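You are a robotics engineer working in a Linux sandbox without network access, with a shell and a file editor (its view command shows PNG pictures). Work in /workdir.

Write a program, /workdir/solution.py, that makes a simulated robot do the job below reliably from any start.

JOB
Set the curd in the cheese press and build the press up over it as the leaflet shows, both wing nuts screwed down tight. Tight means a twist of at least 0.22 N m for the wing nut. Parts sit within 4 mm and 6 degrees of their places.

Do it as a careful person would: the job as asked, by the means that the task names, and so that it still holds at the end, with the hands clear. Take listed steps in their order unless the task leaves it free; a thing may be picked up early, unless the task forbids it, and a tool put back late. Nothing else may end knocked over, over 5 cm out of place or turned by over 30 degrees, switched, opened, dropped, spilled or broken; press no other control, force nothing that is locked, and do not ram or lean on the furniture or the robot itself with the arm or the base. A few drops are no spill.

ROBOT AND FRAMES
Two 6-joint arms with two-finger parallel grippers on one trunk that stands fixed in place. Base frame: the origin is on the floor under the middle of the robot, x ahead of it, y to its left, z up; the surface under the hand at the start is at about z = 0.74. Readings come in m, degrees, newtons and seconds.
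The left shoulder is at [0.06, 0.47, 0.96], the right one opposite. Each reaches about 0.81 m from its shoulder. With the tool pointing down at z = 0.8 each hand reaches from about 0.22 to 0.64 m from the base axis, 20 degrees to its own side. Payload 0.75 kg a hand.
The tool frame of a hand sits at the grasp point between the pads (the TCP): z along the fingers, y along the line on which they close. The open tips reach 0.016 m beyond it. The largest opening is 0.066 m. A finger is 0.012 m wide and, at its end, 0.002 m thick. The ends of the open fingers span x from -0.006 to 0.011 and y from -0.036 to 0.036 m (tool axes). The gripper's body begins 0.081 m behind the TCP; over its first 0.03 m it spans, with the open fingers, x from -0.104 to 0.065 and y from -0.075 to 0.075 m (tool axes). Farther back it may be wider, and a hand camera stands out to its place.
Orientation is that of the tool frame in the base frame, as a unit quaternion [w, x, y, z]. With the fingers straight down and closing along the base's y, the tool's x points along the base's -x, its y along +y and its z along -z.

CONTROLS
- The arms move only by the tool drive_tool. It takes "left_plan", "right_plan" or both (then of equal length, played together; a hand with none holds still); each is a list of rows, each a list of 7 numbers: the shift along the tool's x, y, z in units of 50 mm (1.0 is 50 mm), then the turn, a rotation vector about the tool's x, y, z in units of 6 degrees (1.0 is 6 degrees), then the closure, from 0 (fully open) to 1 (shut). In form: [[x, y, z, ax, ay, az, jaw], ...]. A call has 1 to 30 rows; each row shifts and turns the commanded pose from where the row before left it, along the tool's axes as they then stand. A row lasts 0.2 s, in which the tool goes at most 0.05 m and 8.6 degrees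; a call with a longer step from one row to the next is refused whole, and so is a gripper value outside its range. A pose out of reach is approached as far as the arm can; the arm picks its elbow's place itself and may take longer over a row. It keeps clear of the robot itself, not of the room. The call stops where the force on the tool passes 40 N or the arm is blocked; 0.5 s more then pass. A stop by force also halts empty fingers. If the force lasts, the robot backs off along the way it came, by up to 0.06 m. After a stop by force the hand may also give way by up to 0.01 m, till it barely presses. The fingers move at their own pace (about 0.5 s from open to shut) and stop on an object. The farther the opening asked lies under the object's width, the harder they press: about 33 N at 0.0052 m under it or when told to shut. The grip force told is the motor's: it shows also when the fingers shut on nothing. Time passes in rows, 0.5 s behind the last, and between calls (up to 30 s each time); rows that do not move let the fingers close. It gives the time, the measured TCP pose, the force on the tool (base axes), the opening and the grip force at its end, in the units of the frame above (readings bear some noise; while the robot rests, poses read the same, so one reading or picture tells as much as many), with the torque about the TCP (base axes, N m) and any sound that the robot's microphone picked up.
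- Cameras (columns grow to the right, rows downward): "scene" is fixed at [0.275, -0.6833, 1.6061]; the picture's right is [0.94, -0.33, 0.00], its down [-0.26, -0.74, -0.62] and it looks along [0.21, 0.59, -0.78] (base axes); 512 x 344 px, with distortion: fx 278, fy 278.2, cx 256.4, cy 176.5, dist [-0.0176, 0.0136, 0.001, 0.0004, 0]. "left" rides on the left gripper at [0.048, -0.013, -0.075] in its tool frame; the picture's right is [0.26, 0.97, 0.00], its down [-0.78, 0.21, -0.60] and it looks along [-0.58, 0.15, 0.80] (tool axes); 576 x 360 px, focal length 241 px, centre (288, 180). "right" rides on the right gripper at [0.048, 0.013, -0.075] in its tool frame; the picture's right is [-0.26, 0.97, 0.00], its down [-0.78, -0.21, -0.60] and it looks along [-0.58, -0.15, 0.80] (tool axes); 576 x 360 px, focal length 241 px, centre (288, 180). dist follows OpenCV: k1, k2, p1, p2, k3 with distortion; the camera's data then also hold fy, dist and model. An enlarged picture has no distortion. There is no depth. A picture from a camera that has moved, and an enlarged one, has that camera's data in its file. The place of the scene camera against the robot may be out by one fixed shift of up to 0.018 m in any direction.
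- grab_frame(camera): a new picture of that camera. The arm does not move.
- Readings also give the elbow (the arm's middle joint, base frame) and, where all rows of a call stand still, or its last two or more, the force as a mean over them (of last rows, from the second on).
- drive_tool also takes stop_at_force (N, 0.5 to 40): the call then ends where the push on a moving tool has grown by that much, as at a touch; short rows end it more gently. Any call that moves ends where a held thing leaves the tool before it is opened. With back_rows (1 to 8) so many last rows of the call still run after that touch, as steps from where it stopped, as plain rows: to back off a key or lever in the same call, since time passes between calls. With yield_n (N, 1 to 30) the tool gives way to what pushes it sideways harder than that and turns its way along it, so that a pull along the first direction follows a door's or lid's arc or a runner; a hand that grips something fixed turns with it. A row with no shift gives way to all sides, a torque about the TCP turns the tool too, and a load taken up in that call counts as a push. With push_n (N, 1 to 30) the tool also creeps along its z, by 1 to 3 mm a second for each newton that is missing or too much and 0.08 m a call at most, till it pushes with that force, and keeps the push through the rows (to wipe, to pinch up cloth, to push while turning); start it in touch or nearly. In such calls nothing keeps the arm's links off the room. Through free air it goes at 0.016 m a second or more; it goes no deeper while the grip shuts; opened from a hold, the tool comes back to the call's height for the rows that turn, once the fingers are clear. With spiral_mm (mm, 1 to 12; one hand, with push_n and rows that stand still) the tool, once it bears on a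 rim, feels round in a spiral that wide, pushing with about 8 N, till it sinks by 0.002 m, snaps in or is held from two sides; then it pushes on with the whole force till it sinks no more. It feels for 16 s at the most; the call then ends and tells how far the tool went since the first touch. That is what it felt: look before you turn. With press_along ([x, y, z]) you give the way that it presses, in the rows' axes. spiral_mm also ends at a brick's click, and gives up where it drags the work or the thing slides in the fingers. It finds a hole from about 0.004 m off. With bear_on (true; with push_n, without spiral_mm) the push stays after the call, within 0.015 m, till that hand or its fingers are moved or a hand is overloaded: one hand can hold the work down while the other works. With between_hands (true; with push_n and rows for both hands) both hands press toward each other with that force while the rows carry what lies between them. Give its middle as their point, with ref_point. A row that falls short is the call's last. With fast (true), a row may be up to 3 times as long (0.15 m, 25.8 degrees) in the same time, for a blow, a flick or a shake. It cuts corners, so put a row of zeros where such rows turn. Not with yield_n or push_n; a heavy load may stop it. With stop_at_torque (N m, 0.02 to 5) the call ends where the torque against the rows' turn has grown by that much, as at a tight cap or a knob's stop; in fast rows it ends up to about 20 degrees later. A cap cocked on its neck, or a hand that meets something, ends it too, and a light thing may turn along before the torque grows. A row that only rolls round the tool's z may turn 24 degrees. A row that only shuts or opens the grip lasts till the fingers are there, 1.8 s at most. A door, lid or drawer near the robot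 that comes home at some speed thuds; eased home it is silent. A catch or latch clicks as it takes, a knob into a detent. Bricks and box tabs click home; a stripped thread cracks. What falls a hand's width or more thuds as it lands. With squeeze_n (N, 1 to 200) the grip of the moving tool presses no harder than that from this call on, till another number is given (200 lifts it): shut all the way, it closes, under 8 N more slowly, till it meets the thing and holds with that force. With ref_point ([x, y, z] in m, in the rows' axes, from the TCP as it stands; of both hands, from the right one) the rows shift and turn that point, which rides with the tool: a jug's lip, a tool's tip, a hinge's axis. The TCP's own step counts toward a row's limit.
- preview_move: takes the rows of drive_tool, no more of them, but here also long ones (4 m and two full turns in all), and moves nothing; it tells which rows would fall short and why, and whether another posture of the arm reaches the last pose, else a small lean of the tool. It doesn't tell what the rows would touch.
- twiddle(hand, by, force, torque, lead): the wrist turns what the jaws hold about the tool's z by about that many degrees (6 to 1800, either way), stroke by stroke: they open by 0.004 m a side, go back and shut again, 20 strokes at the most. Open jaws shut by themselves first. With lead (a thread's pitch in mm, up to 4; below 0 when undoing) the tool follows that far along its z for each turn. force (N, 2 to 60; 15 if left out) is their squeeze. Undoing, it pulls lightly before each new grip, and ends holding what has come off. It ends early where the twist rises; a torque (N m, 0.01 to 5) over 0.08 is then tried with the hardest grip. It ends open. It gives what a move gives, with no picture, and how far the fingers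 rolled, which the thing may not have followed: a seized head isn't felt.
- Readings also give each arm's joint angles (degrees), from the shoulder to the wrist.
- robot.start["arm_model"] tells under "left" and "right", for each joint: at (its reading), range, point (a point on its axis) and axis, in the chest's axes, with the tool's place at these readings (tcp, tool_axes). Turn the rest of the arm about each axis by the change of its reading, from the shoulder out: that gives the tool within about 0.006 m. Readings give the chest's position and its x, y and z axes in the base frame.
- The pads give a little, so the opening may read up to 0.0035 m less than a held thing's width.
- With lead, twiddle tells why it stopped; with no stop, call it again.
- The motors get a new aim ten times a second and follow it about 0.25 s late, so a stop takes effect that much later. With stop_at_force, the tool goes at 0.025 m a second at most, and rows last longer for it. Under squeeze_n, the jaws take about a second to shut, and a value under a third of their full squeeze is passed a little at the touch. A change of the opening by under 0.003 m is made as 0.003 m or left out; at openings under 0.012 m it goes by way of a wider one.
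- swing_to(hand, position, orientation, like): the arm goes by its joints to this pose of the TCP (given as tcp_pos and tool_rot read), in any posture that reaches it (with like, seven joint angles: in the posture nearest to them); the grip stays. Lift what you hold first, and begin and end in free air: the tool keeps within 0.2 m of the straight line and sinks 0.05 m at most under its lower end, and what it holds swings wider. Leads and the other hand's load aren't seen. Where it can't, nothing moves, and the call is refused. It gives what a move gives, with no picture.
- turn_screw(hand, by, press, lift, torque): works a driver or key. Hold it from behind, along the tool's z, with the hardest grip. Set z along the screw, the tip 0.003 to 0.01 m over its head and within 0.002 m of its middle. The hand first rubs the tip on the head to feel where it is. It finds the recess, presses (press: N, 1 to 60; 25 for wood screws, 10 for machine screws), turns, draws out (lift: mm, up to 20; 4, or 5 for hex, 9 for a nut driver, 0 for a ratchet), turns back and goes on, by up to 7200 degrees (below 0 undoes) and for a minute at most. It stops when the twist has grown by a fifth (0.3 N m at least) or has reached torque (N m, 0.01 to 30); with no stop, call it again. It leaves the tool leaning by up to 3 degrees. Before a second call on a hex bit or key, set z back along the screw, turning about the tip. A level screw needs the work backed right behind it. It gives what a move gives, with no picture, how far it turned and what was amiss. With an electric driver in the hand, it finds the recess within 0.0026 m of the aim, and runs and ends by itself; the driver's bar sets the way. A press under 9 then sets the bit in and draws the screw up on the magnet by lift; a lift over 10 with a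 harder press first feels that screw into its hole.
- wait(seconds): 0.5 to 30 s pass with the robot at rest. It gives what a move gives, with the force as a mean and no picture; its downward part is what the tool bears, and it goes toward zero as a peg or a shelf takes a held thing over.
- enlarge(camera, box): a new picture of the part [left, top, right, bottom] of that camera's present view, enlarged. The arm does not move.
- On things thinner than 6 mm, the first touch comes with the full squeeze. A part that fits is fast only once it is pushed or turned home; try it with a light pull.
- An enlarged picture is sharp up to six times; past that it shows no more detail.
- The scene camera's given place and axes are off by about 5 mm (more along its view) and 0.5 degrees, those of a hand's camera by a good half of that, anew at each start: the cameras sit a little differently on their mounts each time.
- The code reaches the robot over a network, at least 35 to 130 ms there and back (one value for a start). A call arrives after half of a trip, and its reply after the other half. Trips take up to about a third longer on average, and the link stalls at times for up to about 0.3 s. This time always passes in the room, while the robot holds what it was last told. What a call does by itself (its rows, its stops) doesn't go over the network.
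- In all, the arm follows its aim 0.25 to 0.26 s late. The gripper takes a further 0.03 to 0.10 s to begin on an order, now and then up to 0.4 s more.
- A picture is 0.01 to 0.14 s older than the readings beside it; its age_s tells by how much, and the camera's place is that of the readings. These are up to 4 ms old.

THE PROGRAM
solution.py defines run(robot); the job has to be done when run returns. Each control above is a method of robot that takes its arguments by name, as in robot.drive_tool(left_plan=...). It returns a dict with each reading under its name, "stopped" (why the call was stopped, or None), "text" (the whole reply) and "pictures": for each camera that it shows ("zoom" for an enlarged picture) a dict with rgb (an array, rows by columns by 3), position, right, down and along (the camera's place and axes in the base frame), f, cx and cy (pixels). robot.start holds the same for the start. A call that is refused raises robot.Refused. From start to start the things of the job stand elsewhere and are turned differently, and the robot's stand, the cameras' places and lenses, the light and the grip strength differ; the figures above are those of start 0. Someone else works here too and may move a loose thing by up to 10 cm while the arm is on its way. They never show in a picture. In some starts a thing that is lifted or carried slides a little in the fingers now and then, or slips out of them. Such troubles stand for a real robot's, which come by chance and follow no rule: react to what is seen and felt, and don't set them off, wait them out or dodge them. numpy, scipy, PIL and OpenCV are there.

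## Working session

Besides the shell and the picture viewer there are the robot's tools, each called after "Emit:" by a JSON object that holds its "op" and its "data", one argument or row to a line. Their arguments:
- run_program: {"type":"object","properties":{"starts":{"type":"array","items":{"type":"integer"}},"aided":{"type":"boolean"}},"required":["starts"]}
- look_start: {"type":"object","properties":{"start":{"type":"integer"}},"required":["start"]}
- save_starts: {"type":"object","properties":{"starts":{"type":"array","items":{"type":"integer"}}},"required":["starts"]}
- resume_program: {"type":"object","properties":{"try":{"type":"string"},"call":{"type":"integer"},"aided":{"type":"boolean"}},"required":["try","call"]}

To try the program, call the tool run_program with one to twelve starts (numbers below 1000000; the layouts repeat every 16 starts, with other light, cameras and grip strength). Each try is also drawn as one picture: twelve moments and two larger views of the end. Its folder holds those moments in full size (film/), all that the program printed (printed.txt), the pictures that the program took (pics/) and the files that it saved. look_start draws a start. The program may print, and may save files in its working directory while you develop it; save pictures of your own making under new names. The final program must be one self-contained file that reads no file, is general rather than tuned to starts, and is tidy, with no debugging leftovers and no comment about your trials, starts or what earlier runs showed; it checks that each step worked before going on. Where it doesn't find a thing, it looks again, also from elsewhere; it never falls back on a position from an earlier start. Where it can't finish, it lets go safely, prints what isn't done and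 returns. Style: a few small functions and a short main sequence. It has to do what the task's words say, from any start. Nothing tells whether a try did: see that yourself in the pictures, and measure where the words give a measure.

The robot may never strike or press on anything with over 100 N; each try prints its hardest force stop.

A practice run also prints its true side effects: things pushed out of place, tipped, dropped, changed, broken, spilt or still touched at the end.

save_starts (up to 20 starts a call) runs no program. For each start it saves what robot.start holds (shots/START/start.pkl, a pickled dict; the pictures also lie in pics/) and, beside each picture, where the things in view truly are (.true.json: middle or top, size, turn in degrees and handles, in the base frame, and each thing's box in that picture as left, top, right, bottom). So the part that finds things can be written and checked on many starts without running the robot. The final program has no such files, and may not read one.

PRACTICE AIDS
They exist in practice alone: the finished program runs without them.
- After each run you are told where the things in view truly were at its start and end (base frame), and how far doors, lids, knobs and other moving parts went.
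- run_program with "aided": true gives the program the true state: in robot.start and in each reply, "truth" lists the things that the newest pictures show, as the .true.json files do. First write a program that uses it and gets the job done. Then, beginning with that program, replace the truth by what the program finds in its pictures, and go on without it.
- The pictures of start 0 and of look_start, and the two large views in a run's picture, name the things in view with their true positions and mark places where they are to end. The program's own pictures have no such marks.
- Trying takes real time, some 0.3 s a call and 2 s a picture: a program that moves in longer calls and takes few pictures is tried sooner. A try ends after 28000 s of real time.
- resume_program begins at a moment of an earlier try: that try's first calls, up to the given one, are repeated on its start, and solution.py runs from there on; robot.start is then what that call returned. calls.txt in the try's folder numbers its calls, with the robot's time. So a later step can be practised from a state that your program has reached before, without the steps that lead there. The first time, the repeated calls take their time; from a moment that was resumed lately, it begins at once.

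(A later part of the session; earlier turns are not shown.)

View /workdir/pics/m.png

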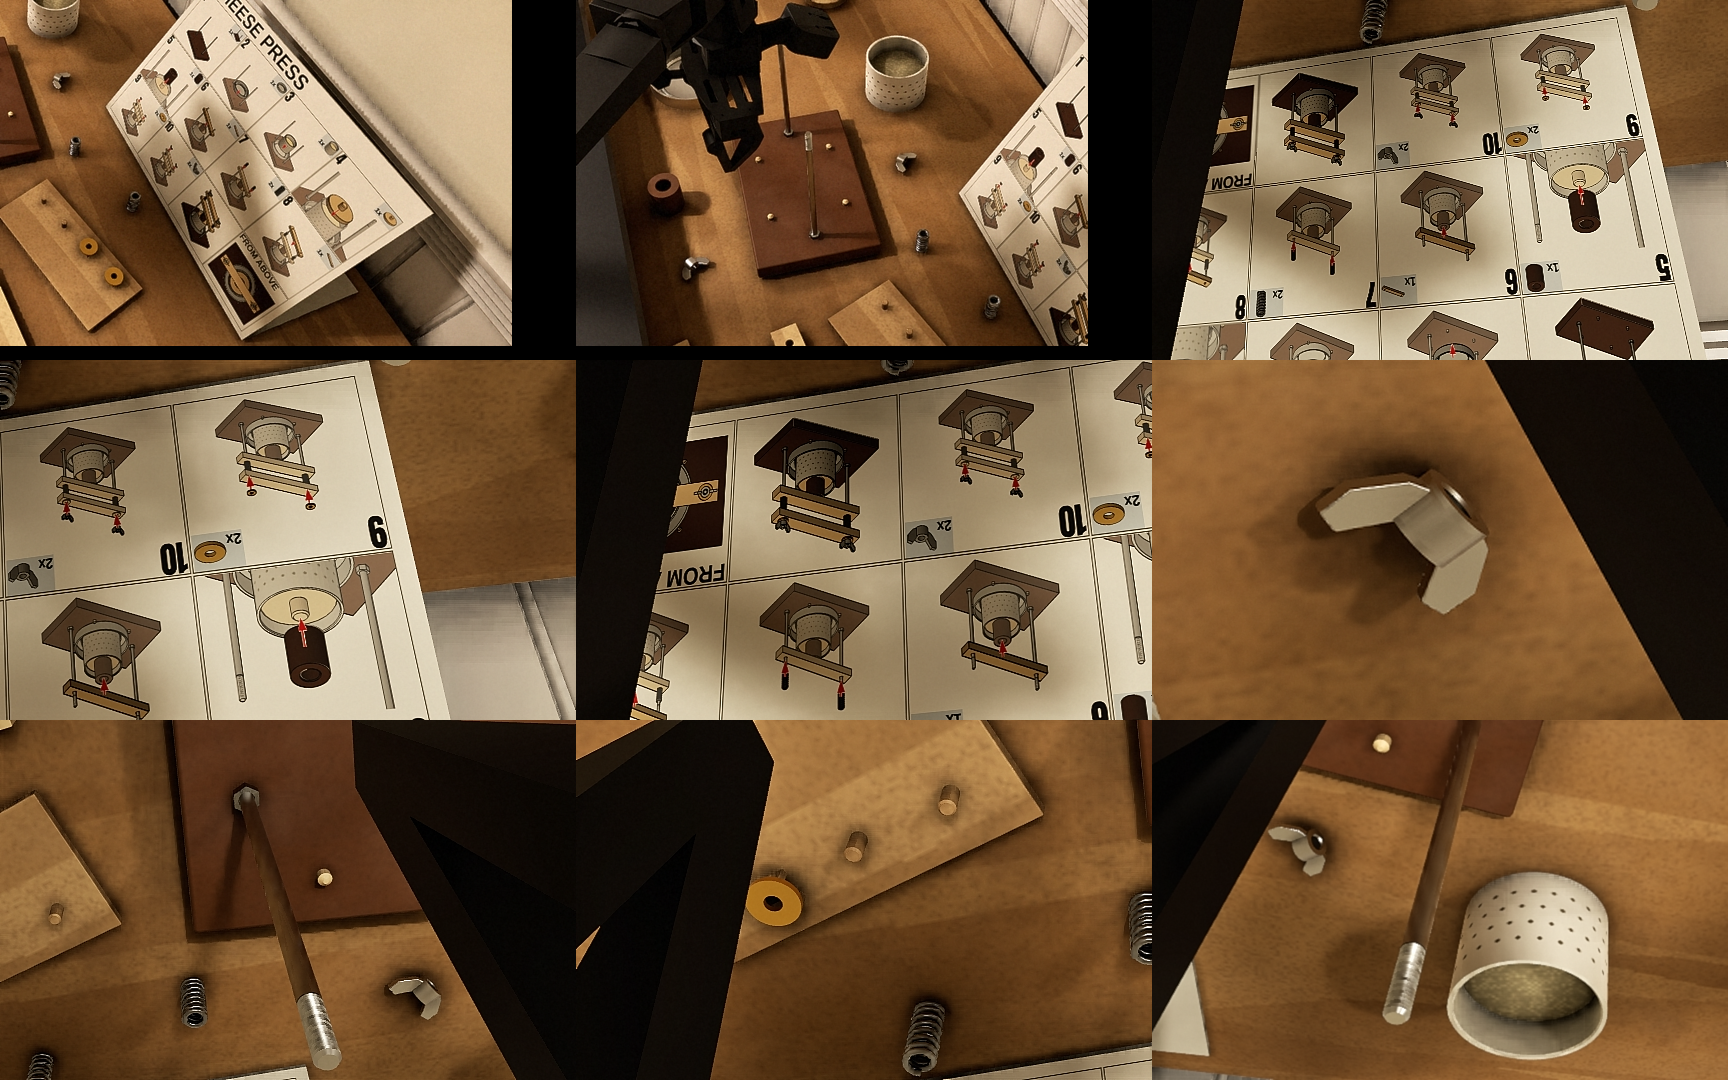

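View /workdir/runs/002_start0/film.png

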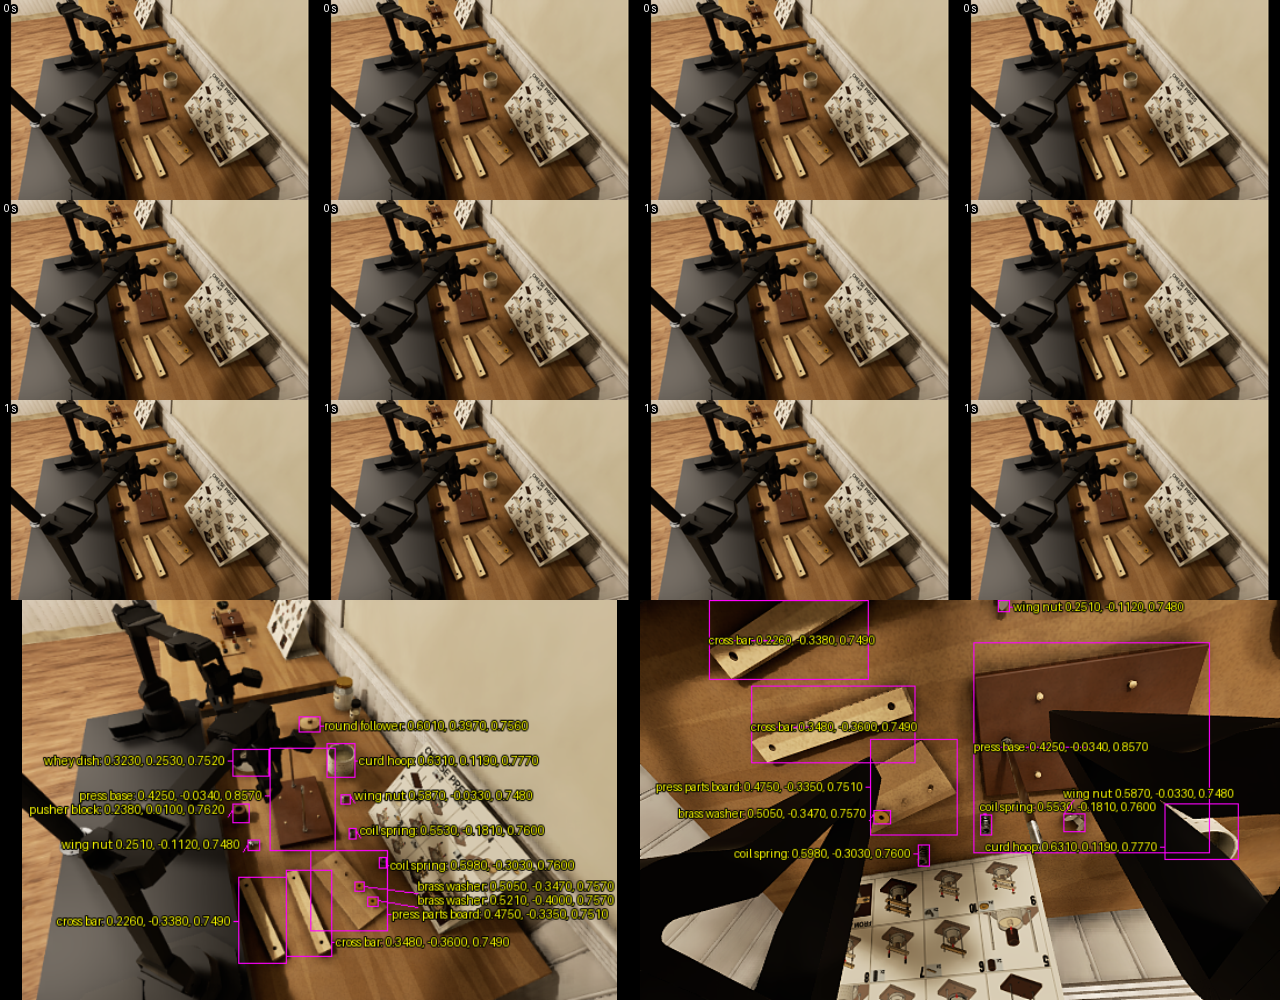

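```bash
cd /workdir; cat > solution.py <<'EOF'
import numpy as np
def run(robot):
    for y in (55,100,145):
        for x in (335,390,445):
            robot.enlarge(camera='scene', box=[x,y,x+80,y+54])
EOF
mkdir -p tools; cat > tools/mont.py <<'EOF'
import sys,glob
from PIL import Image, ImageDraw
def mont(fs,out,cols=3,scale=1.0,label=True):
    ims=[Image.open(f).convert('RGB') if isinstance(f,str) else Image.fromarray(f) for f in fs]
    w=int(max(i.width for i in ims)*scale); h=int(max(i.height for i in ims)*scale)
    rows=(len(ims)+cols-1)//cols
    W=Image.new('RGB',(w*min(cols,len(ims)),h*rows))
    for i,(im,f) in enumerate(zip(ims,fs)):
        if scale!=1: im=im.resize((int(im.width*scale),int(im.height*scale)),Image.LANCZOS)
        if label: ImageDraw.Draw(im).text((3,3),f.split('/')[-1] if isinstance(f,str) else str(i),fill=(0,255,255))
        W.paste(im,((i%cols)*w,(i//cols)*h))
    W.save(out)
if __name__=='__main__':
    cols=int(sys.argv[1]); scale=float(sys.argv[2])
    mont(sys.argv[3:],'/workdir/pics/m.png',cols,scale)
EOF
```

```text
(no output)
```

Emit:
{"op": "run_program", "data": {
  "starts": [11]
}}

```text
start 11: the program crashed; ended at 0 s after 3 calls; force stops 0; side effects: none; picture: runs/003_start11/film.png
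truly, at the start (base frame, m): press base middle [0.356, -0.102, 0.857], turned -23.0 degrees; whey dish middle [0.301, 0.155, 0.752], turned 91.0 degrees; curd hoop middle [0.527, 0.185, 0.777], turned -8.0 degrees; round follower middle [0.284, 0.301, 0.756], turned -163.0 degrees; pusher block middle [0.447, 0.317, 0.762], turned 4.0 degrees; cross bar middle [0.275, -0.404, 0.749], turned 87.0 degrees; coil spring middle [0.538, -0.212, 0.76], turned -78.0 degrees; cross bar middle [0.351, -0.379, 0.749], turned -90.0 degrees; brass washer middle [0.489, -0.414, 0.757], turned -97.0 degrees; brass washer middle [0.483, -0.469, 0.757], turned -97.0 degrees; wing nut middle [0.585, -0.436, 0.748], turned -65.0 degrees; wing nut middle [0.542, -0.258, 0.748], turned -2.0 degrees; press parts board middle [0.467, -0.391, 0.751], turned -97.0 degrees; leaflet middle [0.735, -0.409, 0.873], turned -95.0 degrees
truly, at the end (base frame, m): press base middle [0.356, -0.102, 0.857], turned -23.0 degrees; whey dish middle [0.301, 0.155, 0.752], turned 91.0 degrees; curd hoop middle [0.527, 0.185, 0.777], turned -8.0 degrees; round follower middle [0.284, 0.301, 0.756], turned -163.0 degrees; pusher block middle [0.447, 0.317, 0.762], turned 4.0 degrees; cross bar middle [0.275, -0.404, 0.749], turned 87.0 degrees; coil spring middle [0.538, -0.212, 0.76], turned -78.0 degrees; cross bar middle [0.351, -0.379, 0.749], turned -90.0 degrees; brass washer middle [0.489, -0.414, 0.757], turned -97.0 degrees; brass washer middle [0.483, -0.469, 0.757], turned -97.0 degrees; wing nut middle [0.585, -0.436, 0.748], turned -65.0 degrees; wing nut middle [0.542, -0.258, 0.748], turned -2.0 degrees; press parts board middle [0.467, -0.391, 0.751], turned -97.0 degrees; leaflet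 middle [0.735, -0.409, 0.873], turned -95.0 degrees
Traceback (most recent call last):
  File "solution.py", line 5, in run
    robot.enlarge(camera='scene', box=[x,y,x+80,y+54])
    ~~~~~~~~~~~~~^^^^^^^^^^^^^^^^^^^^^^^^^^^^^^^^^^^^^
Refused: 525 is not a number from 0 to 512
```

```bash
cd /workdir; cat > solution.py <<'EOF'
import numpy as np
def run(robot):
    for y in (55,100,145):
        for x in (330,380,430):
            robot.enlarge(camera='scene', box=[x,y,x+80,y+54])
EOF
```

```text
(no output)
```

Emit:
{"op": "run_program", "data": {
  "starts": [11],
  "aided": true
}}

```text
start 11: the program ran to its end; ended at 1 s after 9 calls; force stops 0; side effects: none; picture: runs/004_start11/film.png
truly, at the start (base frame, m): press base middle [0.356, -0.102, 0.857], turned -23.0 degrees; whey dish middle [0.301, 0.155, 0.752], turned 91.0 degrees; curd hoop middle [0.527, 0.185, 0.777], turned -8.0 degrees; round follower middle [0.284, 0.301, 0.756], turned -163.0 degrees; pusher block middle [0.447, 0.317, 0.762], turned 4.0 degrees; cross bar middle [0.275, -0.404, 0.749], turned 87.0 degrees; coil spring middle [0.538, -0.212, 0.76], turned -78.0 degrees; cross bar middle [0.351, -0.379, 0.749], turned -90.0 degrees; brass washer middle [0.489, -0.414, 0.757], turned -97.0 degrees; brass washer middle [0.483, -0.469, 0.757], turned -97.0 degrees; wing nut middle [0.585, -0.436, 0.748], turned -65.0 degrees; wing nut middle [0.542, -0.258, 0.748], turned -2.0 degrees; press parts board middle [0.467, -0.391, 0.751], turned -97.0 degrees; leaflet middle [0.735, -0.409, 0.873], turned -95.0 degrees
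truly, at the end (base frame, m): press base middle [0.356, -0.102, 0.857], turned -23.0 degrees; whey dish middle [0.301, 0.155, 0.752], turned 91.0 degrees; curd hoop middle [0.527, 0.185, 0.777], turned -8.0 degrees; round follower middle [0.284, 0.301, 0.756], turned -163.0 degrees; pusher block middle [0.447, 0.317, 0.762], turned 4.0 degrees; cross bar middle [0.275, -0.404, 0.749], turned 87.0 degrees; coil spring middle [0.538, -0.212, 0.76], turned -78.0 degrees; cross bar middle [0.351, -0.379, 0.749], turned -90.0 degrees; brass washer middle [0.489, -0.414, 0.757], turned -97.0 degrees; brass washer middle [0.483, -0.469, 0.757], turned -97.0 degrees; wing nut middle [0.585, -0.436, 0.748], turned -65.0 degrees; wing nut middle [0.542, -0.258, 0.748], turned -2.0 degrees; press parts board middle [0.467, -0.391, 0.751], turned -97.0 degrees; leaflet middle [0.735, -0.409, 0.873], turned -95.0 degrees
```

```bash
cd /workdir; python3 tools/mont.py 3 1 runs/004_start11/pics/*zoom.png
```

```text
(no output)
```

View /workdir/pics/m.png

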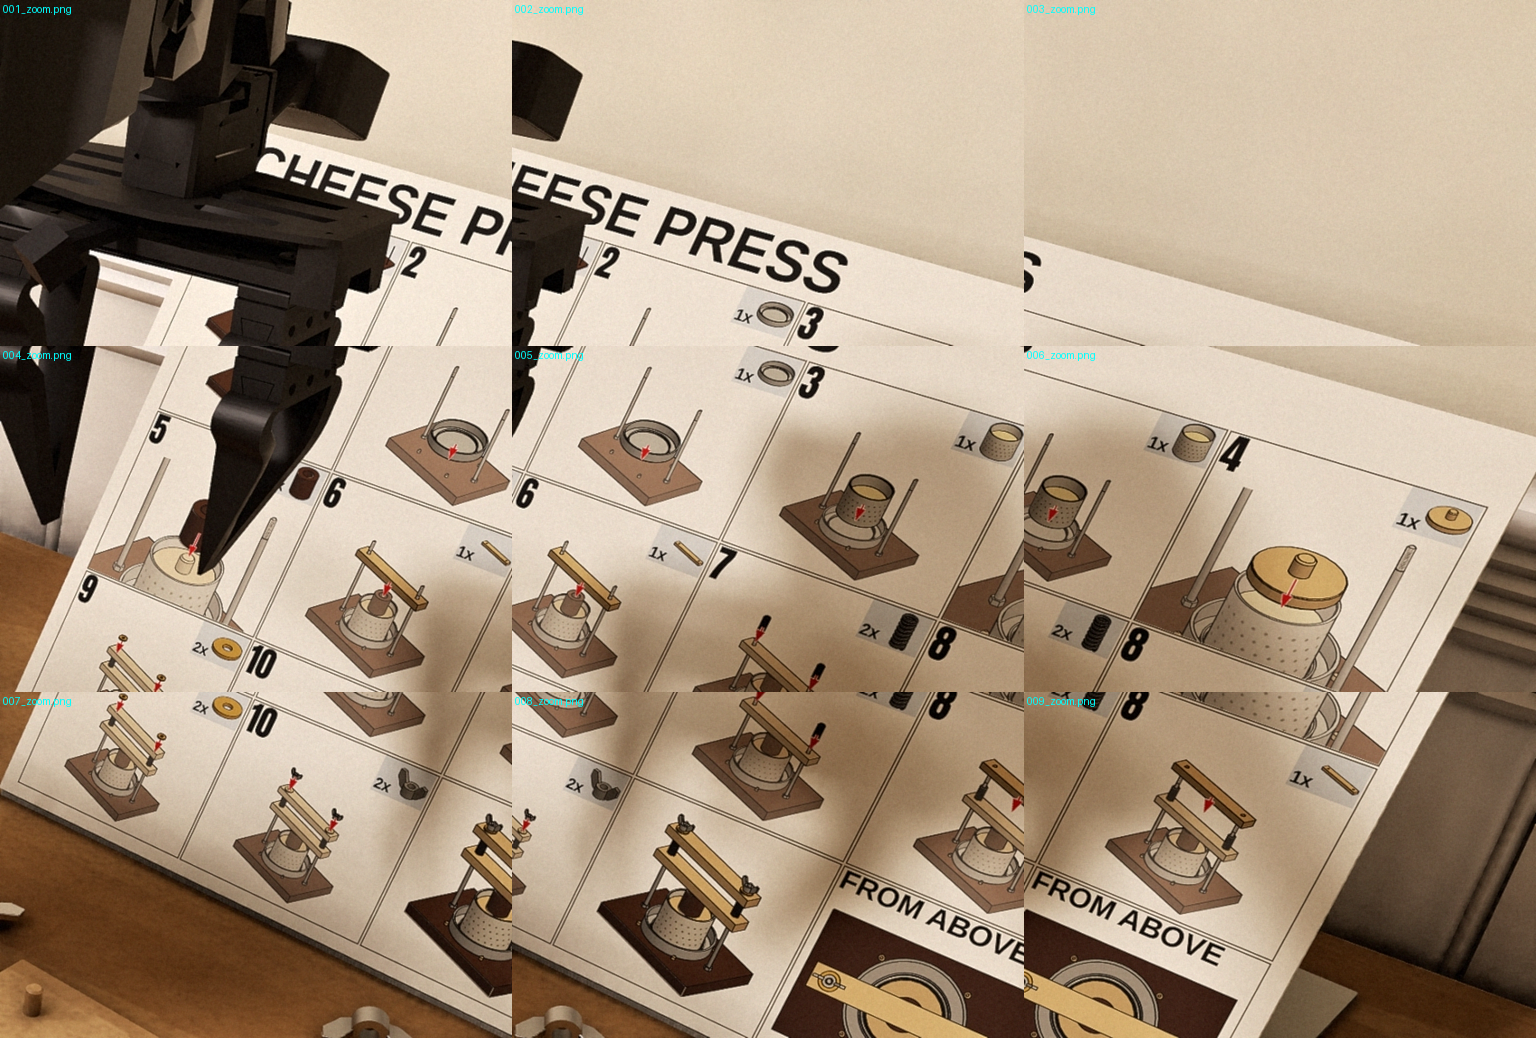

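```bash
cd /workdir
cat > tools/lib0.py <<'EOF'
import numpy as np, pickle
from scipy.spatial.transform import Rotation as Rot
def qR(q): return Rot.from_quat([q[1],q[2],q[3],q[0]]).as_matrix()
def Rq(R):
    q=Rot.from_matrix(R).as_quat(); return [q[3],q[0],q[1],q[2]]
def Rz(a): return Rot.from_euler('z',a,degrees=True).as_matrix()
def Ry(a): return Rot.from_euler('y',a,degrees=True).as_matrix()
def Rx(a): return Rot.from_euler('x',a,degrees=True).as_matrix()
DOWN=np.diag([-1.,1,-1])
LOG=[]
class Arm:
    def __init__(s,robot,side):
        s.robot,s.side=robot,side; s.jaw=0.; s.take(robot.start)
    def take(s,r):
        s.r=r; s.p=np.array(r[s.side+'_tcp_pos']); s.R=qR(r[s.side+'_tool_rot']); s.q=np.array(r[s.side+'_joint angles']); s.F=np.array(r[s.side+'_force']); s.op=r[s.side+'_opening']
    def rows(s,p,R,step=0.04,turn=8,p0=None,R0=None):
        p0=s.p if p0 is None else p0; R0=s.R if R0 is None else R0
        rv=Rot.from_matrix(R0.T@R).as_rotvec()
        n=max(1,int(np.ceil(max(np.linalg.norm(p-p0)/step,np.degrees(np.linalg.norm(rv))/turn))))
        out=[]
        for i in range(n):
            Ri=R0@Rot.from_rotvec(rv*i/n).as_matrix()
            out.append([*(Ri.T@(p-p0)/n/0.05),*(np.degrees(rv)/n/6),s.jaw])
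        return [[float(v) for v in r] for r in out]
    def drive(s,rows,**k):
        r=s.robot.drive_tool(**{s.side+'_plan':rows},**k); s.take(r); return r
    def go(s,p,R,**k):
        p=np.array(p,float)
        r=s.drive(s.rows(p,R),**k)
        print(s.side,'go',p.round(4),'err mm',((s.p-p)*1000).round(1),'deg',np.degrees(Rot.from_matrix(s.R@R.T).as_rotvec()).round(2),'F',s.F,'stop',r['stopped'],'t',r['time'])
        return r
    def snap(s,box=None,tag=''):
        r=s.robot.grab_frame(camera=s.side) if box is None else s.robot.enlarge(camera=s.side,box=box)
        pic=r['pictures'][s.side if box is None else 'zoom']
        LOG.append(dict(side=s.side,pic=pic,p=s.p,R=s.R,q=s.q,op=s.op,tag=tag,box=box,truth=r.get('truth')))
        return pic
def dump(): pickle.dump(LOG,open('log.pkl','wb'))
EOF
cat > tools/e1.py <<'EOF'
def run(robot):
    a=Arm(robot,'right'); l=Arm(robot,'left')
    r=l.go([0.3,0.35,1.05],DOWN)
    print(r['text']); print(r.keys(), r['pictures'].keys())
    for i in range(3): a.go([0.35,-0.25,1.0],DOWN)
    for i in range(3):
        a.drive([[0,0,0,0,0,0,0]]); print(a.p)
    for d in (0.5,0.5,0.5,1,1,2,2,-0.5,-0.5,-0.5,-1,-1,-2,-2):
        p=a.p.copy(); a.drive([[0,d/50,0,0,0,0,0]]); print('y',d,((a.p-p)*1000).round(1),a.q,a.F)
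    for d in (0.5,0.5,0.5,1,1,2,2,-0.5,-0.5,-0.5,-1,-1,-2,-2):
        p=a.p.copy(); a.drive([[0,0,d/50,0,0,0,0]]); print('z',d,((a.p-p)*1000).round(1),a.q,a.F)
    for d in (0.5,0.5,0.5,1,1,2,2,-0.5,-0.5,-0.5,-1,-1,-2,-2):
        p=a.p.copy(); a.drive([[d/50,0,0,0,0,0,0]]); print('x',d,((a.p-p)*1000).round(1),a.q,a.F)
    r=a.robot.grab_frame(camera='right'); print(r['text'], r.keys())
    print(robot.preview_move(right_plan=[[0,0,4,0,0,0,0],[-10,0,0,0,0,0,0]]))
EOF
cat tools/lib0.py tools/e1.py > solution.py
```

```text
(no output)
```

Emit:
{"op": "run_program", "data": {
  "starts": [0],
  "aided": true
}}

```text
start 0: the program ran to its end; ended at 40 s after 51 calls; force stops 0; side effects: none; picture: runs/005_start0/film.png
truly, at the start (base frame, m): press base middle [0.425, -0.034, 0.857], turned -95.0 degrees; whey dish middle [0.323, 0.253, 0.752], turned 163.0 degrees; curd hoop middle [0.631, 0.119, 0.777], turned -166.0 degrees; round follower middle [0.601, 0.397, 0.756], turned 79.0 degrees; pusher block middle [0.238, 0.01, 0.762], turned -37.0 degrees; cross bar middle [0.226, -0.338, 0.749], turned -80.0 degrees; coil spring middle [0.553, -0.181, 0.76], turned -81.0 degrees; coil spring middle [0.598, -0.303, 0.76], turned -8.0 degrees; cross bar middle [0.348, -0.36, 0.749], turned -85.0 degrees; brass washer middle [0.505, -0.347, 0.757], turned -73.0 degrees; brass washer middle [0.521, -0.4, 0.757], turned -73.0 degrees; wing nut middle [0.587, -0.033, 0.748], turned 37.0 degrees; wing nut middle [0.251, -0.112, 0.748], turned 26.0 degrees; press parts board middle [0.475, -0.335, 0.751], turned -73.0 degrees
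truly, at the end (base frame, m): press base middle [0.425, -0.034, 0.857], turned -95.0 degrees; whey dish middle [0.323, 0.253, 0.752], turned 163.0 degrees; curd hoop middle [0.631, 0.119, 0.777], turned -166.0 degrees; round follower middle [0.601, 0.397, 0.756], turned 79.0 degrees; pusher block middle [0.238, 0.01, 0.762], turned -37.0 degrees; cross bar middle [0.226, -0.338, 0.749], turned -80.0 degrees; coil spring middle [0.553, -0.181, 0.76], turned -81.0 degrees; coil spring middle [0.598, -0.303, 0.76], turned -8.0 degrees; cross bar middle [0.348, -0.36, 0.749], turned -85.0 degrees; brass washer middle [0.505, -0.347, 0.757], turned -73.0 degrees; brass washer middle [0.521, -0.4, 0.757], turned -73.0 degrees; wing nut middle [0.587, -0.033, 0.748], turned 37.0 degrees; wing nut middle [0.251, -0.112, 0.748], turned 26.0 degrees; press parts board middle [0.475, -0.335, 0.751], turned -73.0 degrees; leaflet middle [0.741, -0.32, 0.873], turned -89.0 degrees
 hand would fall short: row 2 (row 2: joint 2 at its end (1 is at the shoulder); short by 0.229 m and 0.0 degrees; no clear posture reaches the last pose from here)', 'right hand would fall short': 'row 2 (row 2: joint 2 at its end (1 is at the shoulder); short by 0.229 m and 0.0 degrees; no clear posture reaches the last pose from here)', 'truth': [{'name': 'press base', 'centre': [0.425, -0.034, 0.857], 'size': [0.26, 0.17, 0.233], 'yaw': -95.0, 'tilt': 0, 'foot_top_z': [0.74, 0.973]}, {'name': 'whey dish', 'centre': [0.323, 0.253, 0.752], 'size': [0.14, 0.14, 0.024], 'yaw': 163.0, 'tilt': 0, 'foot_top_z': [0.74, 0.764]}, {'name': 'curd hoop', 'centre': [0.631, 0.119, 0.777], 'size': [0.098, 0.098, 0.075], 'yaw': -166.0, 'tilt': 0, 'foot_top_z': [0.74, 0.815]}, {'name': 'round follower', 'centre': [0.601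, 0.397, 0.756], 'size': [0.089, 0.089, 0.032], 'yaw': 79.0, 'tilt': 0, 'foot_top_z': [0.74, 0.772]}, {'name': 'pusher block', 'centre': [0.238, 0.01, 0.762], 'size': [0.044, 0.042, 0.045], 'yaw': -37.0, 'tilt': 0, 'foot_top_z': [0.74, 0.785]}, {'name': 'cross bar', 'centre': [0.226, -0.338, 0.749], 'size': [0.236, 0.034, 0.018], 'yaw': -80.0, 'tilt': 0, 'foot_top_z': [0.74, 0.758]}, {'name': 'coil spring', 'centre': [0.553, -0.181, 0.76], 'size': [0.018, 0.018, 0.04], 'yaw': -81.0, 'tilt': 0, 'foot_top_z': [0.74, 0.78]}, {'name': 'coil spring', 'centre': [0.598, -0.303, 0.76], 'size': [0.018, 0.018, 0.04], 'yaw': -8.0, 'tilt': 0, 'foot_top_z': [0.74, 0.78]}, {'name': 'cross bar', 'centre': [0.348, -0.36, 0.749], 'size': [0.236, 0.034, 0.018], 'yaw': -85.0, 'tilt': 0, 'foot_top_z': [0.74, 0.758]}, {'name': 'brass washer', 'centre': [0.505, -0.347, 0.757], 'size': [0.026, 0.026, 0.003], 'yaw': -73.0, 'tilt': 0, 'foot_top_z': [0.756, 0.759]}, {'name': 'brass washer', 'centre': [0.521, -0.4, 0.757], 'size': [0.026, 0.026, 0.003], 'yaw': -73.0, 'tilt': 0, 'foot_top_z': [0.756, 0.759]}, {'name': 'wing nut', 'centre': [0.587, -0.033, 0.748], 'size': [0.041, 0.017, 0.021], 'yaw': 37.0, 'tilt': 90, 'foot_top_z': [0.74, 0.757]}, {'name': 'wing nut', 'centre': [0.251, -0.112, 0.748], 'size': [0.041, 0.017, 0.021], 'yaw': 26.0, 'tilt': 90, 'foot_top_z': [0.74, 0.757]}, {'name': 'press parts board', 'centre': [0.475, -0.335, 0.751], 'size': [0.22, 0.1, 0.022], 'yaw': -73.0, 'tilt': 0, 'foot_top_z': [0.74, 0.762]}, {'name': 'leaflet', 'centre': [0.741, -0.32, 0.873], 'size': [0.42, 0.193, 0.265], 'yaw': -89.0, 'tilt': 0, 'foot_top_z': [0.74, 1.005]}], 'pictures': {}}
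```

```bash
cd /workdir; cat runs/005*/printed.txt | cut -c1-600
```

```text
left go [0.3  0.35 1.05] err mm [ 0.4 -3.7 -1.5] deg [-0.34  0.11  0.11] F [ 4.9 -3.3  2.8] stop None t 2.0
time: 2.0
left_tcp_pos: [0.3004, 0.3463, 1.0485]
left_tool_rot: [-0.001, -0.001, 1.0, -0.003]
left_force: [4.9, -3.3, 2.8]
left_torque: [0.11, 0.09, 0.08]
left_opening: 0.066
left_grasp_force: 0.0
left_joint angles: [26.9, -16.8, 0.0, 109.9, 0.4, 86.8, 26.9]
left_elbow: [0.033, 0.483, 1.2642]
right_tcp_pos: [0.3189, -0.1527, 1.0329]
right_tool_rot: [-0.006, -0.002, 1.0, -0.01]
right_force: [0.0, 0.0, -1.0]
right_torque: [0.13, 0.02, 0.05]
right_opening: 0.066
right_grasp_force: 0.1
right_joint angles: [50.9, 10.7, 0.0, 81.4, -0.1, 89.2, 50.7]
right_elbow: [0.1319, -0.381, 1.244]
left joints allow a turn about the tool's z of: [200.0, -140.0]
chest position: [0.0001, -0.0, 0.9601]
chest axes: [[1.0, 0.0, 0.0], [0.0, 1.0, 0.0], [0.0, 0.0, 1.0]]
dict_keys(['stopped', 'text', 'time', 'left_tcp_pos', 'left_tool_rot', 'left_force', 'left_torque', 'left_opening', 'left_grasp_force', 'left_joint angles', 'left_elbow', 'right_tcp_pos', 'right_tool_rot', 'right_force', 'right_torque', 'right_opening', 'right_grasp_force', 'right_joint angles', 'right_elbow', "left joints allow a turn about the tool's z of", 'chest position', 'chest axes', 'truth', 'pictures']) dict_keys([])
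right go [ 0.35 -0.25  1.  ] err mm [-0.4  3.1 -1.8] deg [0.11 0.23 0.  ] F [7.4 6.  1.9] stop None t 3.3
right go [ 0.35 -0.25  1.  ] err mm [ 0.6  0.6 -0.8] deg [0.23 0.34 0.23] F [ 4.7  6.2 -0.1] stop None t 4.2
right go [ 0.35 -0.25  1.  ] err mm [ 0.8 -1.   0.2] deg [-0.11  0.    0.23] F [6.  5.3 1. ] stop None t 5.0
[ 0.3507 -0.2511  1.0002]
[ 0.3506 -0.2512  1.0002]
[ 0.3506 -0.2513  1.0002]
y 0.5 [-0.1 -0.1  0. ] [37.   2.   0.  99.1  0.  79.  36.9] [5.8 4.3 0.4]
y 0.5 [-0.1  0.   0. ] [37.   2.   0.  99.2  0.  79.  36.9] [6.5 4.  0.7]
y 0.5 [ 0.  -0.1  0. ] [37.   2.   0.  99.2  0.  79.  37. ] [ 4.   1.8 -0.2]
y 1 [-0.6 -0.1  0. ] [37.   2.   0.  99.2  0.  79.2 37.1] [ 0.1 -0.4 -2.1]
y 1 [-0.5  0.8  0.1] [37.2  2.   0.  99.1  0.  79.2 37.5] [ 1.5 -0.9 -1.8]
y 2 [-0.3  0.4  0. ] [37.2  2.   0.  99.1  0.  79.2 37.6] [-2.9 -4.4 -2.9]
y 2 [-0.3  1.3  0.5] [37.4  2.   0.  99.   0.  79.2 37.8] [-5.2 -5.8 -3.4]
y -0.5 [-0.3  0.5  0.1] [37.5  2.   0.  99.   0.  79.2 37.8] [-3.1 -3.4 -2.6]
y -0.5 [0.3 0.1 0.3] [37.5  2.   0.  99.   0.  79.2 37.8] [-3.6 -3.5 -2.8]
y -0.5 [0.1 0.  0.1] [37.5  2.   0.  98.9  0.  79.2 37.8] [-6.5 -5.4 -3.1]
y -1 [0.  0.1 0.2] [37.5  2.   0.  98.9  0.  79.2 37.8] [-2.6 -2.7 -2.7]
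y -1 [0.1 0.  0.1] [37.5  2.   0.  98.9  0.  79.2 37.8] [-1.7 -0.2 -2. ]
y -2 [ 0.2 -0.3  0. ] [37.5  2.   0.  98.9  0.  79.2 37.6] [2.1 4.8 0.7]
y -2 [ 0.5 -1.3 -0.3] [37.2  1.9  0.  98.9  0.  79.2 37.4] [3.9 5.8 1. ]
z 0.5 [ 0.2 -0.4  0. ] [37.2  1.9  0.  98.9  0.  79.2 37.3] [5.7 5.1 1.6]
z 0.5 [ 0.2  0.1 -0.2] [37.2  1.9  0.  99.  -0.1 79.1 37.3] [5.4 4.6 2.5]
z 0.5 [-0.1 -0.1 -0.1] [37.2  1.9  0.  99.  -0.1 79.1 37.3] [3.8 5.2 2.5]
z 1 [-0.2 -0.4 -1.1] [37.2  1.9  0.  99.3 -0.1 78.9 37.3] [6.4 4.9 1.9]
z 1 [ 0.7  0.5 -0.4] [37.1  1.9  0.  99.4 -0.1 78.6 37.3] [5.  5.5 2.4]
z 2 [-0.1 -0.8 -2.5] [37.1  1.9  0.  99.9 -0.3 78.  37.3] [5.8 4.2 2.5]
z 2 [ 0.5  0.2 -1.5] [ 37.1   1.9   0.  100.2  -0.3  77.6  37.3] [5.6 4.2 2.5]
z -0.5 [ 0.   0.  -0.1] [ 37.1   1.9   0.  100.2  -0.3  77.6  37.3] [4.6 3.5 1.6]
z -0.5 [-0.1  0.   0. ] [ 37.1   1.9   0.  100.2  -0.3  77.6  37.3] [5.1 3.7 1.1]
z -0.5 [-0.2 -0.2 -0.1] [ 37.1   1.9   0.  100.2  -0.3  77.6  37.3] [4.4 3.5 0.2]
z -1 [-0.5 -0.5  0. ] [ 37.1   1.9   0.  100.2  -0.3  77.8  37.3] [ 2.6  1.8 -1. ]
z -1 [-0.5 -0.4  0.1] [ 37.1   1.9   0.  100.2  -0.3  78.   37.3] [ 2.1  0.7 -1.9]
z -2 [-1.2 -0.7  0.3] [ 37.1   1.8   0.  100.2  -0.3  78.4  37.3] [ 1.3  0.6 -3.7]
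z -2 [-0.5 -0.5  0.1] [ 37.1   1.8   0.  100.2  -0.3  78.6  37.3] [-0.6  0.4 -3.7]
x 0.5 [-0.1 -0.1 -0.1] [ 37.1   1.8   0.  100.2  -0.3  78.7  37.3] [-0.4  0.2 -4.4]
x 0.5 [0.  0.2 1.6] [ 37.1   1.6   0.  100.2  -0.3  78.7  37.3] [ 4.1  1.8 -2. ]
x 0.5 [0.  0.  0.1] [ 37.1   1.6   0.  100.1  -0.3  78.7  37.3] [ 2.9  2.1 -2.1]
x 1 [-0.1  0.   0.9] [ 37.2   1.5   0.  100.1  -0.3  78.7  37.3] [ 3.1  1.6 -2. ]
x 1 [-0.2  0.   0.5] [ 37.2   1.4   0.  100.1  -0.3  78.7  37.4] [ 5.7  3.1 -0.4]
x 2 [-0.2 -0.3  1.7] [ 37.2   1.1   0.  100.1  -0.3  78.7  37.5] [7.8 4.2 0.1]
x 2 [-2.3  0.   0.6] [ 37.4   0.7   0.  100.5  -0.3  78.8  37.7] [7.9 5.4 1.9]
x -0.5 [-0.1 -0.1  0. ] [ 37.4   0.7   0.  100.5  -0.3  78.7  37.7] [8.4 4.  2.1]
x -0.5 [-0.1  0.   0. ] [ 37.4   0.7   0.  100.5  -0.3  78.8  37.7] [ 3.   1.5 -1.4]
x -0.5 [-0.1  0.   0. ] [ 37.4   0.7   0.  100.5  -0.3  78.8  37.7] [ 3.   1.6 -2. ]
x -1 [-0.1 -0.1  0. ] [ 37.4   0.7   0.  100.5  -0.3  78.8  37.7] [ 0.3 -0.7 -2.1]
x -1 [0.  0.  0.1] [ 37.4   0.7   0.  100.5  -0.3  78.8  37.7] [-0.5  0.  -0.8]
x -2 [ 0.1 -0.1  0.1] [ 37.4   0.7   0.  100.5  -0.3  78.8  37.7] [-6.1 -3.6 -3.1]
x -2 [1.1 0.5 0.7] [ 37.4   0.8   0.  100.2  -0.3  78.8  37.6] [-6.8 -6.  -4.1]
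taken dict_keys(['stopped', 'text', 'taken', 'truth', 'pictures'])
{'stopped': None, 'text': 'right hand would fall short: row 2 (row 2: joint 2 at its end (1 is at the shoulder); short by 0.229 m and 0.0 degrees; no clear posture reaches the last pose from here)', 'right hand would fall short': 'row 2 (row 2: joint 2 at its end (1 is at the shoulder); short by 0.229 m and 0.0 degrees; no clear posture reaches the last pose from here)', 'truth': [{'name': 'press base', 'centre': [0.425, -0.034, 0.857], 'size': [0.26, 0.17, 0.233], 'yaw': -95.0, 'tilt': 0, 'foot_top_z': [0.74, 0.973]}, {'name': 'whey dish', 'centre': [0.323, 0.253, 0.752], 'size': [0.14, 0.14,
```

```bash
cd /workdir
python3 - <<'EOF'
s=open('/workdir/tools/lib0.py').read()
s=s.replace("s.jaw=0.; s.take(robot.start)","s.jaw=0.; s.take(robot.start); s.cp=s.p.copy(); s.cR=s.R.copy()")
s=s.replace("p0=s.p if p0 is None else p0; R0=s.R if R0 is None else R0","p0=s.cp if p0 is None else p0; R0=s.cR if R0 is None else R0")
s=s.replace("r=s.drive(s.rows(p,R),**k)","r=s.drive(s.rows(p,R),**k); s.cp=p.copy(); s.cR=R.copy()")
s+='''
def camR(side):
    sg=1 if side=='left' else -1
    C=np.array([[0.26*sg,0.97,0],[-0.78,0.21*sg,-0.6],[-0.58,0.15*sg,0.8]]).T
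    U,_,V=np.linalg.svd(C); return U@V, np.array([0.048,-0.013*sg,-0.075])
def proj(pic,P):
    C=np.array([pic['right'],pic['down'],pic['along']]); v=(np.asarray(P)-pic['position'])@C.T
    return np.stack([pic['cx']+pic['f']*v[...,0]/v[...,2],pic['cy']+pic['f']*v[...,1]/v[...,2]],-1)
def zbox(u,z):
    w,h=576/z,360/z; x=np.clip(u[0]-w/2,0,576-w); y=np.clip(u[1]-h/2,0,360-h)
    return [int(round(x)),int(round(y)),int(round(x+w)),int(round(y+h))]
'''
open('/workdir/tools/lib0.py','w').write(s)
EOF
cat > tools/e2.py <<'EOF'
def run(robot):
    a=Arm(robot,'right'); l=Arm(robot,'left')
    l.go([0.3,0.35,1.05],DOWN)
    a.go([0.33,-0.1,1.05],DOWN); a.snap()
    a.jaw=1; a.go([0.33,-0.1,1.05],DOWN); a.drive([[0,0,0,0,0,0,1]]); a.snap()
    a.jaw=0.5; a.drive([[0,0,0,0,0,0,.5]]); a.snap(); print(a.op)
    a.jaw=0
    a.go([0.45,-0.04,1.05],DOWN); a.snap()
    a.go([0.45,-0.04,1.05],Ry(20)@DOWN); a.snap()
    a.go([0.45,-0.04,1.05],Rz(60)@DOWN); a.snap()
    a.go([0.45,-0.04,1.05],Rz(-60)@DOWN); a.snap()
    a.go([0.43,-0.13,1.01],DOWN); a.snap()
    a.go([0.40,-0.13,1.01],DOWN); a.snap()
    dump()
EOF
cat tools/lib0.py tools/e2.py > solution.py
```

```text
(no output)
```

Emit:
{"op": "run_program", "data": {
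  "starts": [0],
  "aided": true
}}

```text
start 0: the program ran to its end; ended at 17 s after 20 calls; force stops 0; side effects: none; picture: runs/006_start0/film.png
truly, at the start (base frame, m): press base middle [0.425, -0.034, 0.857], turned -95.0 degrees; whey dish middle [0.323, 0.253, 0.752], turned 163.0 degrees; curd hoop middle [0.631, 0.119, 0.777], turned -166.0 degrees; round follower middle [0.601, 0.397, 0.756], turned 79.0 degrees; pusher block middle [0.238, 0.01, 0.762], turned -37.0 degrees; cross bar middle [0.226, -0.338, 0.749], turned -80.0 degrees; coil spring middle [0.553, -0.181, 0.76], turned -81.0 degrees; coil spring middle [0.598, -0.303, 0.76], turned -8.0 degrees; cross bar middle [0.348, -0.36, 0.749], turned -85.0 degrees; brass washer middle [0.505, -0.347, 0.757], turned -73.0 degrees; brass washer middle [0.521, -0.4, 0.757], turned -73.0 degrees; wing nut middle [0.587, -0.033, 0.748], turned 37.0 degrees; wing nut middle [0.251, -0.112, 0.748], turned 26.0 degrees; press parts board middle [0.475, -0.335, 0.751], turned -73.0 degrees
truly, at the end (base frame, m): press base middle [0.425, -0.034, 0.857], turned -95.0 degrees; whey dish middle [0.323, 0.253, 0.752], turned 163.0 degrees; curd hoop middle [0.631, 0.119, 0.777], turned -166.0 degrees; round follower middle [0.601, 0.397, 0.756], turned 79.0 degrees; pusher block middle [0.238, 0.01, 0.762], turned -37.0 degrees; cross bar middle [0.226, -0.338, 0.749], turned -80.0 degrees; coil spring middle [0.553, -0.181, 0.76], turned -81.0 degrees; coil spring middle [0.598, -0.303, 0.76], turned -8.0 degrees; cross bar middle [0.348, -0.36, 0.749], turned -85.0 degrees; brass washer middle [0.505, -0.347, 0.757], turned -73.0 degrees; brass washer middle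 [0.521, -0.4, 0.757], turned -73.0 degrees; wing nut middle [0.587, -0.033, 0.748], turned 37.0 degrees; wing nut middle [0.251, -0.112, 0.748], turned 26.0 degrees; press parts board middle [0.475, -0.335, 0.751], turned -73.0 degrees; leaflet middle [0.741, -0.32, 0.873], turned -89.0 degrees
left go [0.3  0.35 1.05] err mm [ 0.4 -3.7 -1.5] deg [-0.34  0.11  0.11] F [ 4.9 -3.3  2.8] stop None t 2.0
right go [ 0.33 -0.1   1.05] err mm [ 0.  -3.  -1.4] deg [-0.34  0.23  0.  ] F [ -5.6 -10.3  -5.2] stop None t 2.9
right go [ 0.33 -0.1   1.05] err mm [ 1.  -2.  -0.9] deg [-0.23  0.   -0.23] F [-3.  -4.6 -1.8] stop None t 4.2
0.033
right go [ 0.45 -0.04  1.05] err mm [-50.3 -22.8  -1.4] deg [-0.34  0.11  0.  ] F [-8.7 -9.5 -3.7] stop None t 7.3
right go [ 0.45 -0.04  1.05] err mm [-51.5 -21.9   0.8] deg [  0.04 -19.66   0.23] F [-5.3 -4.3 -0.9] stop None t 8.1
right go [ 0.45 -0.04  1.05] err mm [-45.4 -23.6  -8.7] deg [ -0.71 -19.02  -0.42] F [10.2 13.1  4.5] stop None t 10.5
right go [ 0.45 -0.04  1.05] err mm [-47.  -25.   -9.5] deg [ -0.88 -19.04   0.26] F [5.  4.3 1. ] stop None t 14.1
right go [ 0.43 -0.13  1.01] err mm [-35.7 -21.8 -10.5] deg [ -0.23 -19.23  -0.12] F [6.5 9.  0.9] stop None t 16.3
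right go [ 0.4  -0.13  1.01] err mm [-31.5 -23.  -18.4] deg [ -0.23 -19.23   0.12] F [6.9 8.  1.5] stop None t 17.2
```

```bash
cd /workdir; ls runs/006*; cat runs/006*/printed.txt | cut -c1-200; python3 tools/mont.py 3 1 $(ls runs/006*/pics/*right.png | tail -9)
```

```text
calls.txt
film
film.png
log.pkl
pics
printed.txt
solution.py
left go [0.3  0.35 1.05] err mm [ 0.4 -3.7 -1.5] deg [-0.34  0.11  0.11] F [ 4.9 -3.3  2.8] stop None t 2.0
right go [ 0.33 -0.1   1.05] err mm [ 0.  -3.  -1.4] deg [-0.34  0.23  0.  ] F [ -5.6 -10.3  -5.2] stop None t 2.9
right go [ 0.33 -0.1   1.05] err mm [ 1.  -2.  -0.9] deg [-0.23  0.   -0.23] F [-3.  -4.6 -1.8] stop None t 4.2
0.033
right go [ 0.45 -0.04  1.05] err mm [-50.3 -22.8  -1.4] deg [-0.34  0.11  0.  ] F [-8.7 -9.5 -3.7] stop None t 7.3
right go [ 0.45 -0.04  1.05] err mm [-51.5 -21.9   0.8] deg [  0.04 -19.66   0.23] F [-5.3 -4.3 -0.9] stop None t 8.1
right go [ 0.45 -0.04  1.05] err mm [-45.4 -23.6  -8.7] deg [ -0.71 -19.02  -0.42] F [10.2 13.1  4.5] stop None t 10.5
right go [ 0.45 -0.04  1.05] err mm [-47.  -25.   -9.5] deg [ -0.88 -19.04   0.26] F [5.  4.3 1. ] stop None t 14.1
right go [ 0.43 -0.13  1.01] err mm [-35.7 -21.8 -10.5] deg [ -0.23 -19.23  -0.12] F [6.5 9.  0.9] stop None t 16.3
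right go [ 0.4  -0.13  1.01] err mm [-31.5 -23.  -18.4] deg [ -0.23 -19.23   0.12] F [6.9 8.  1.5] stop None t 17.2
```

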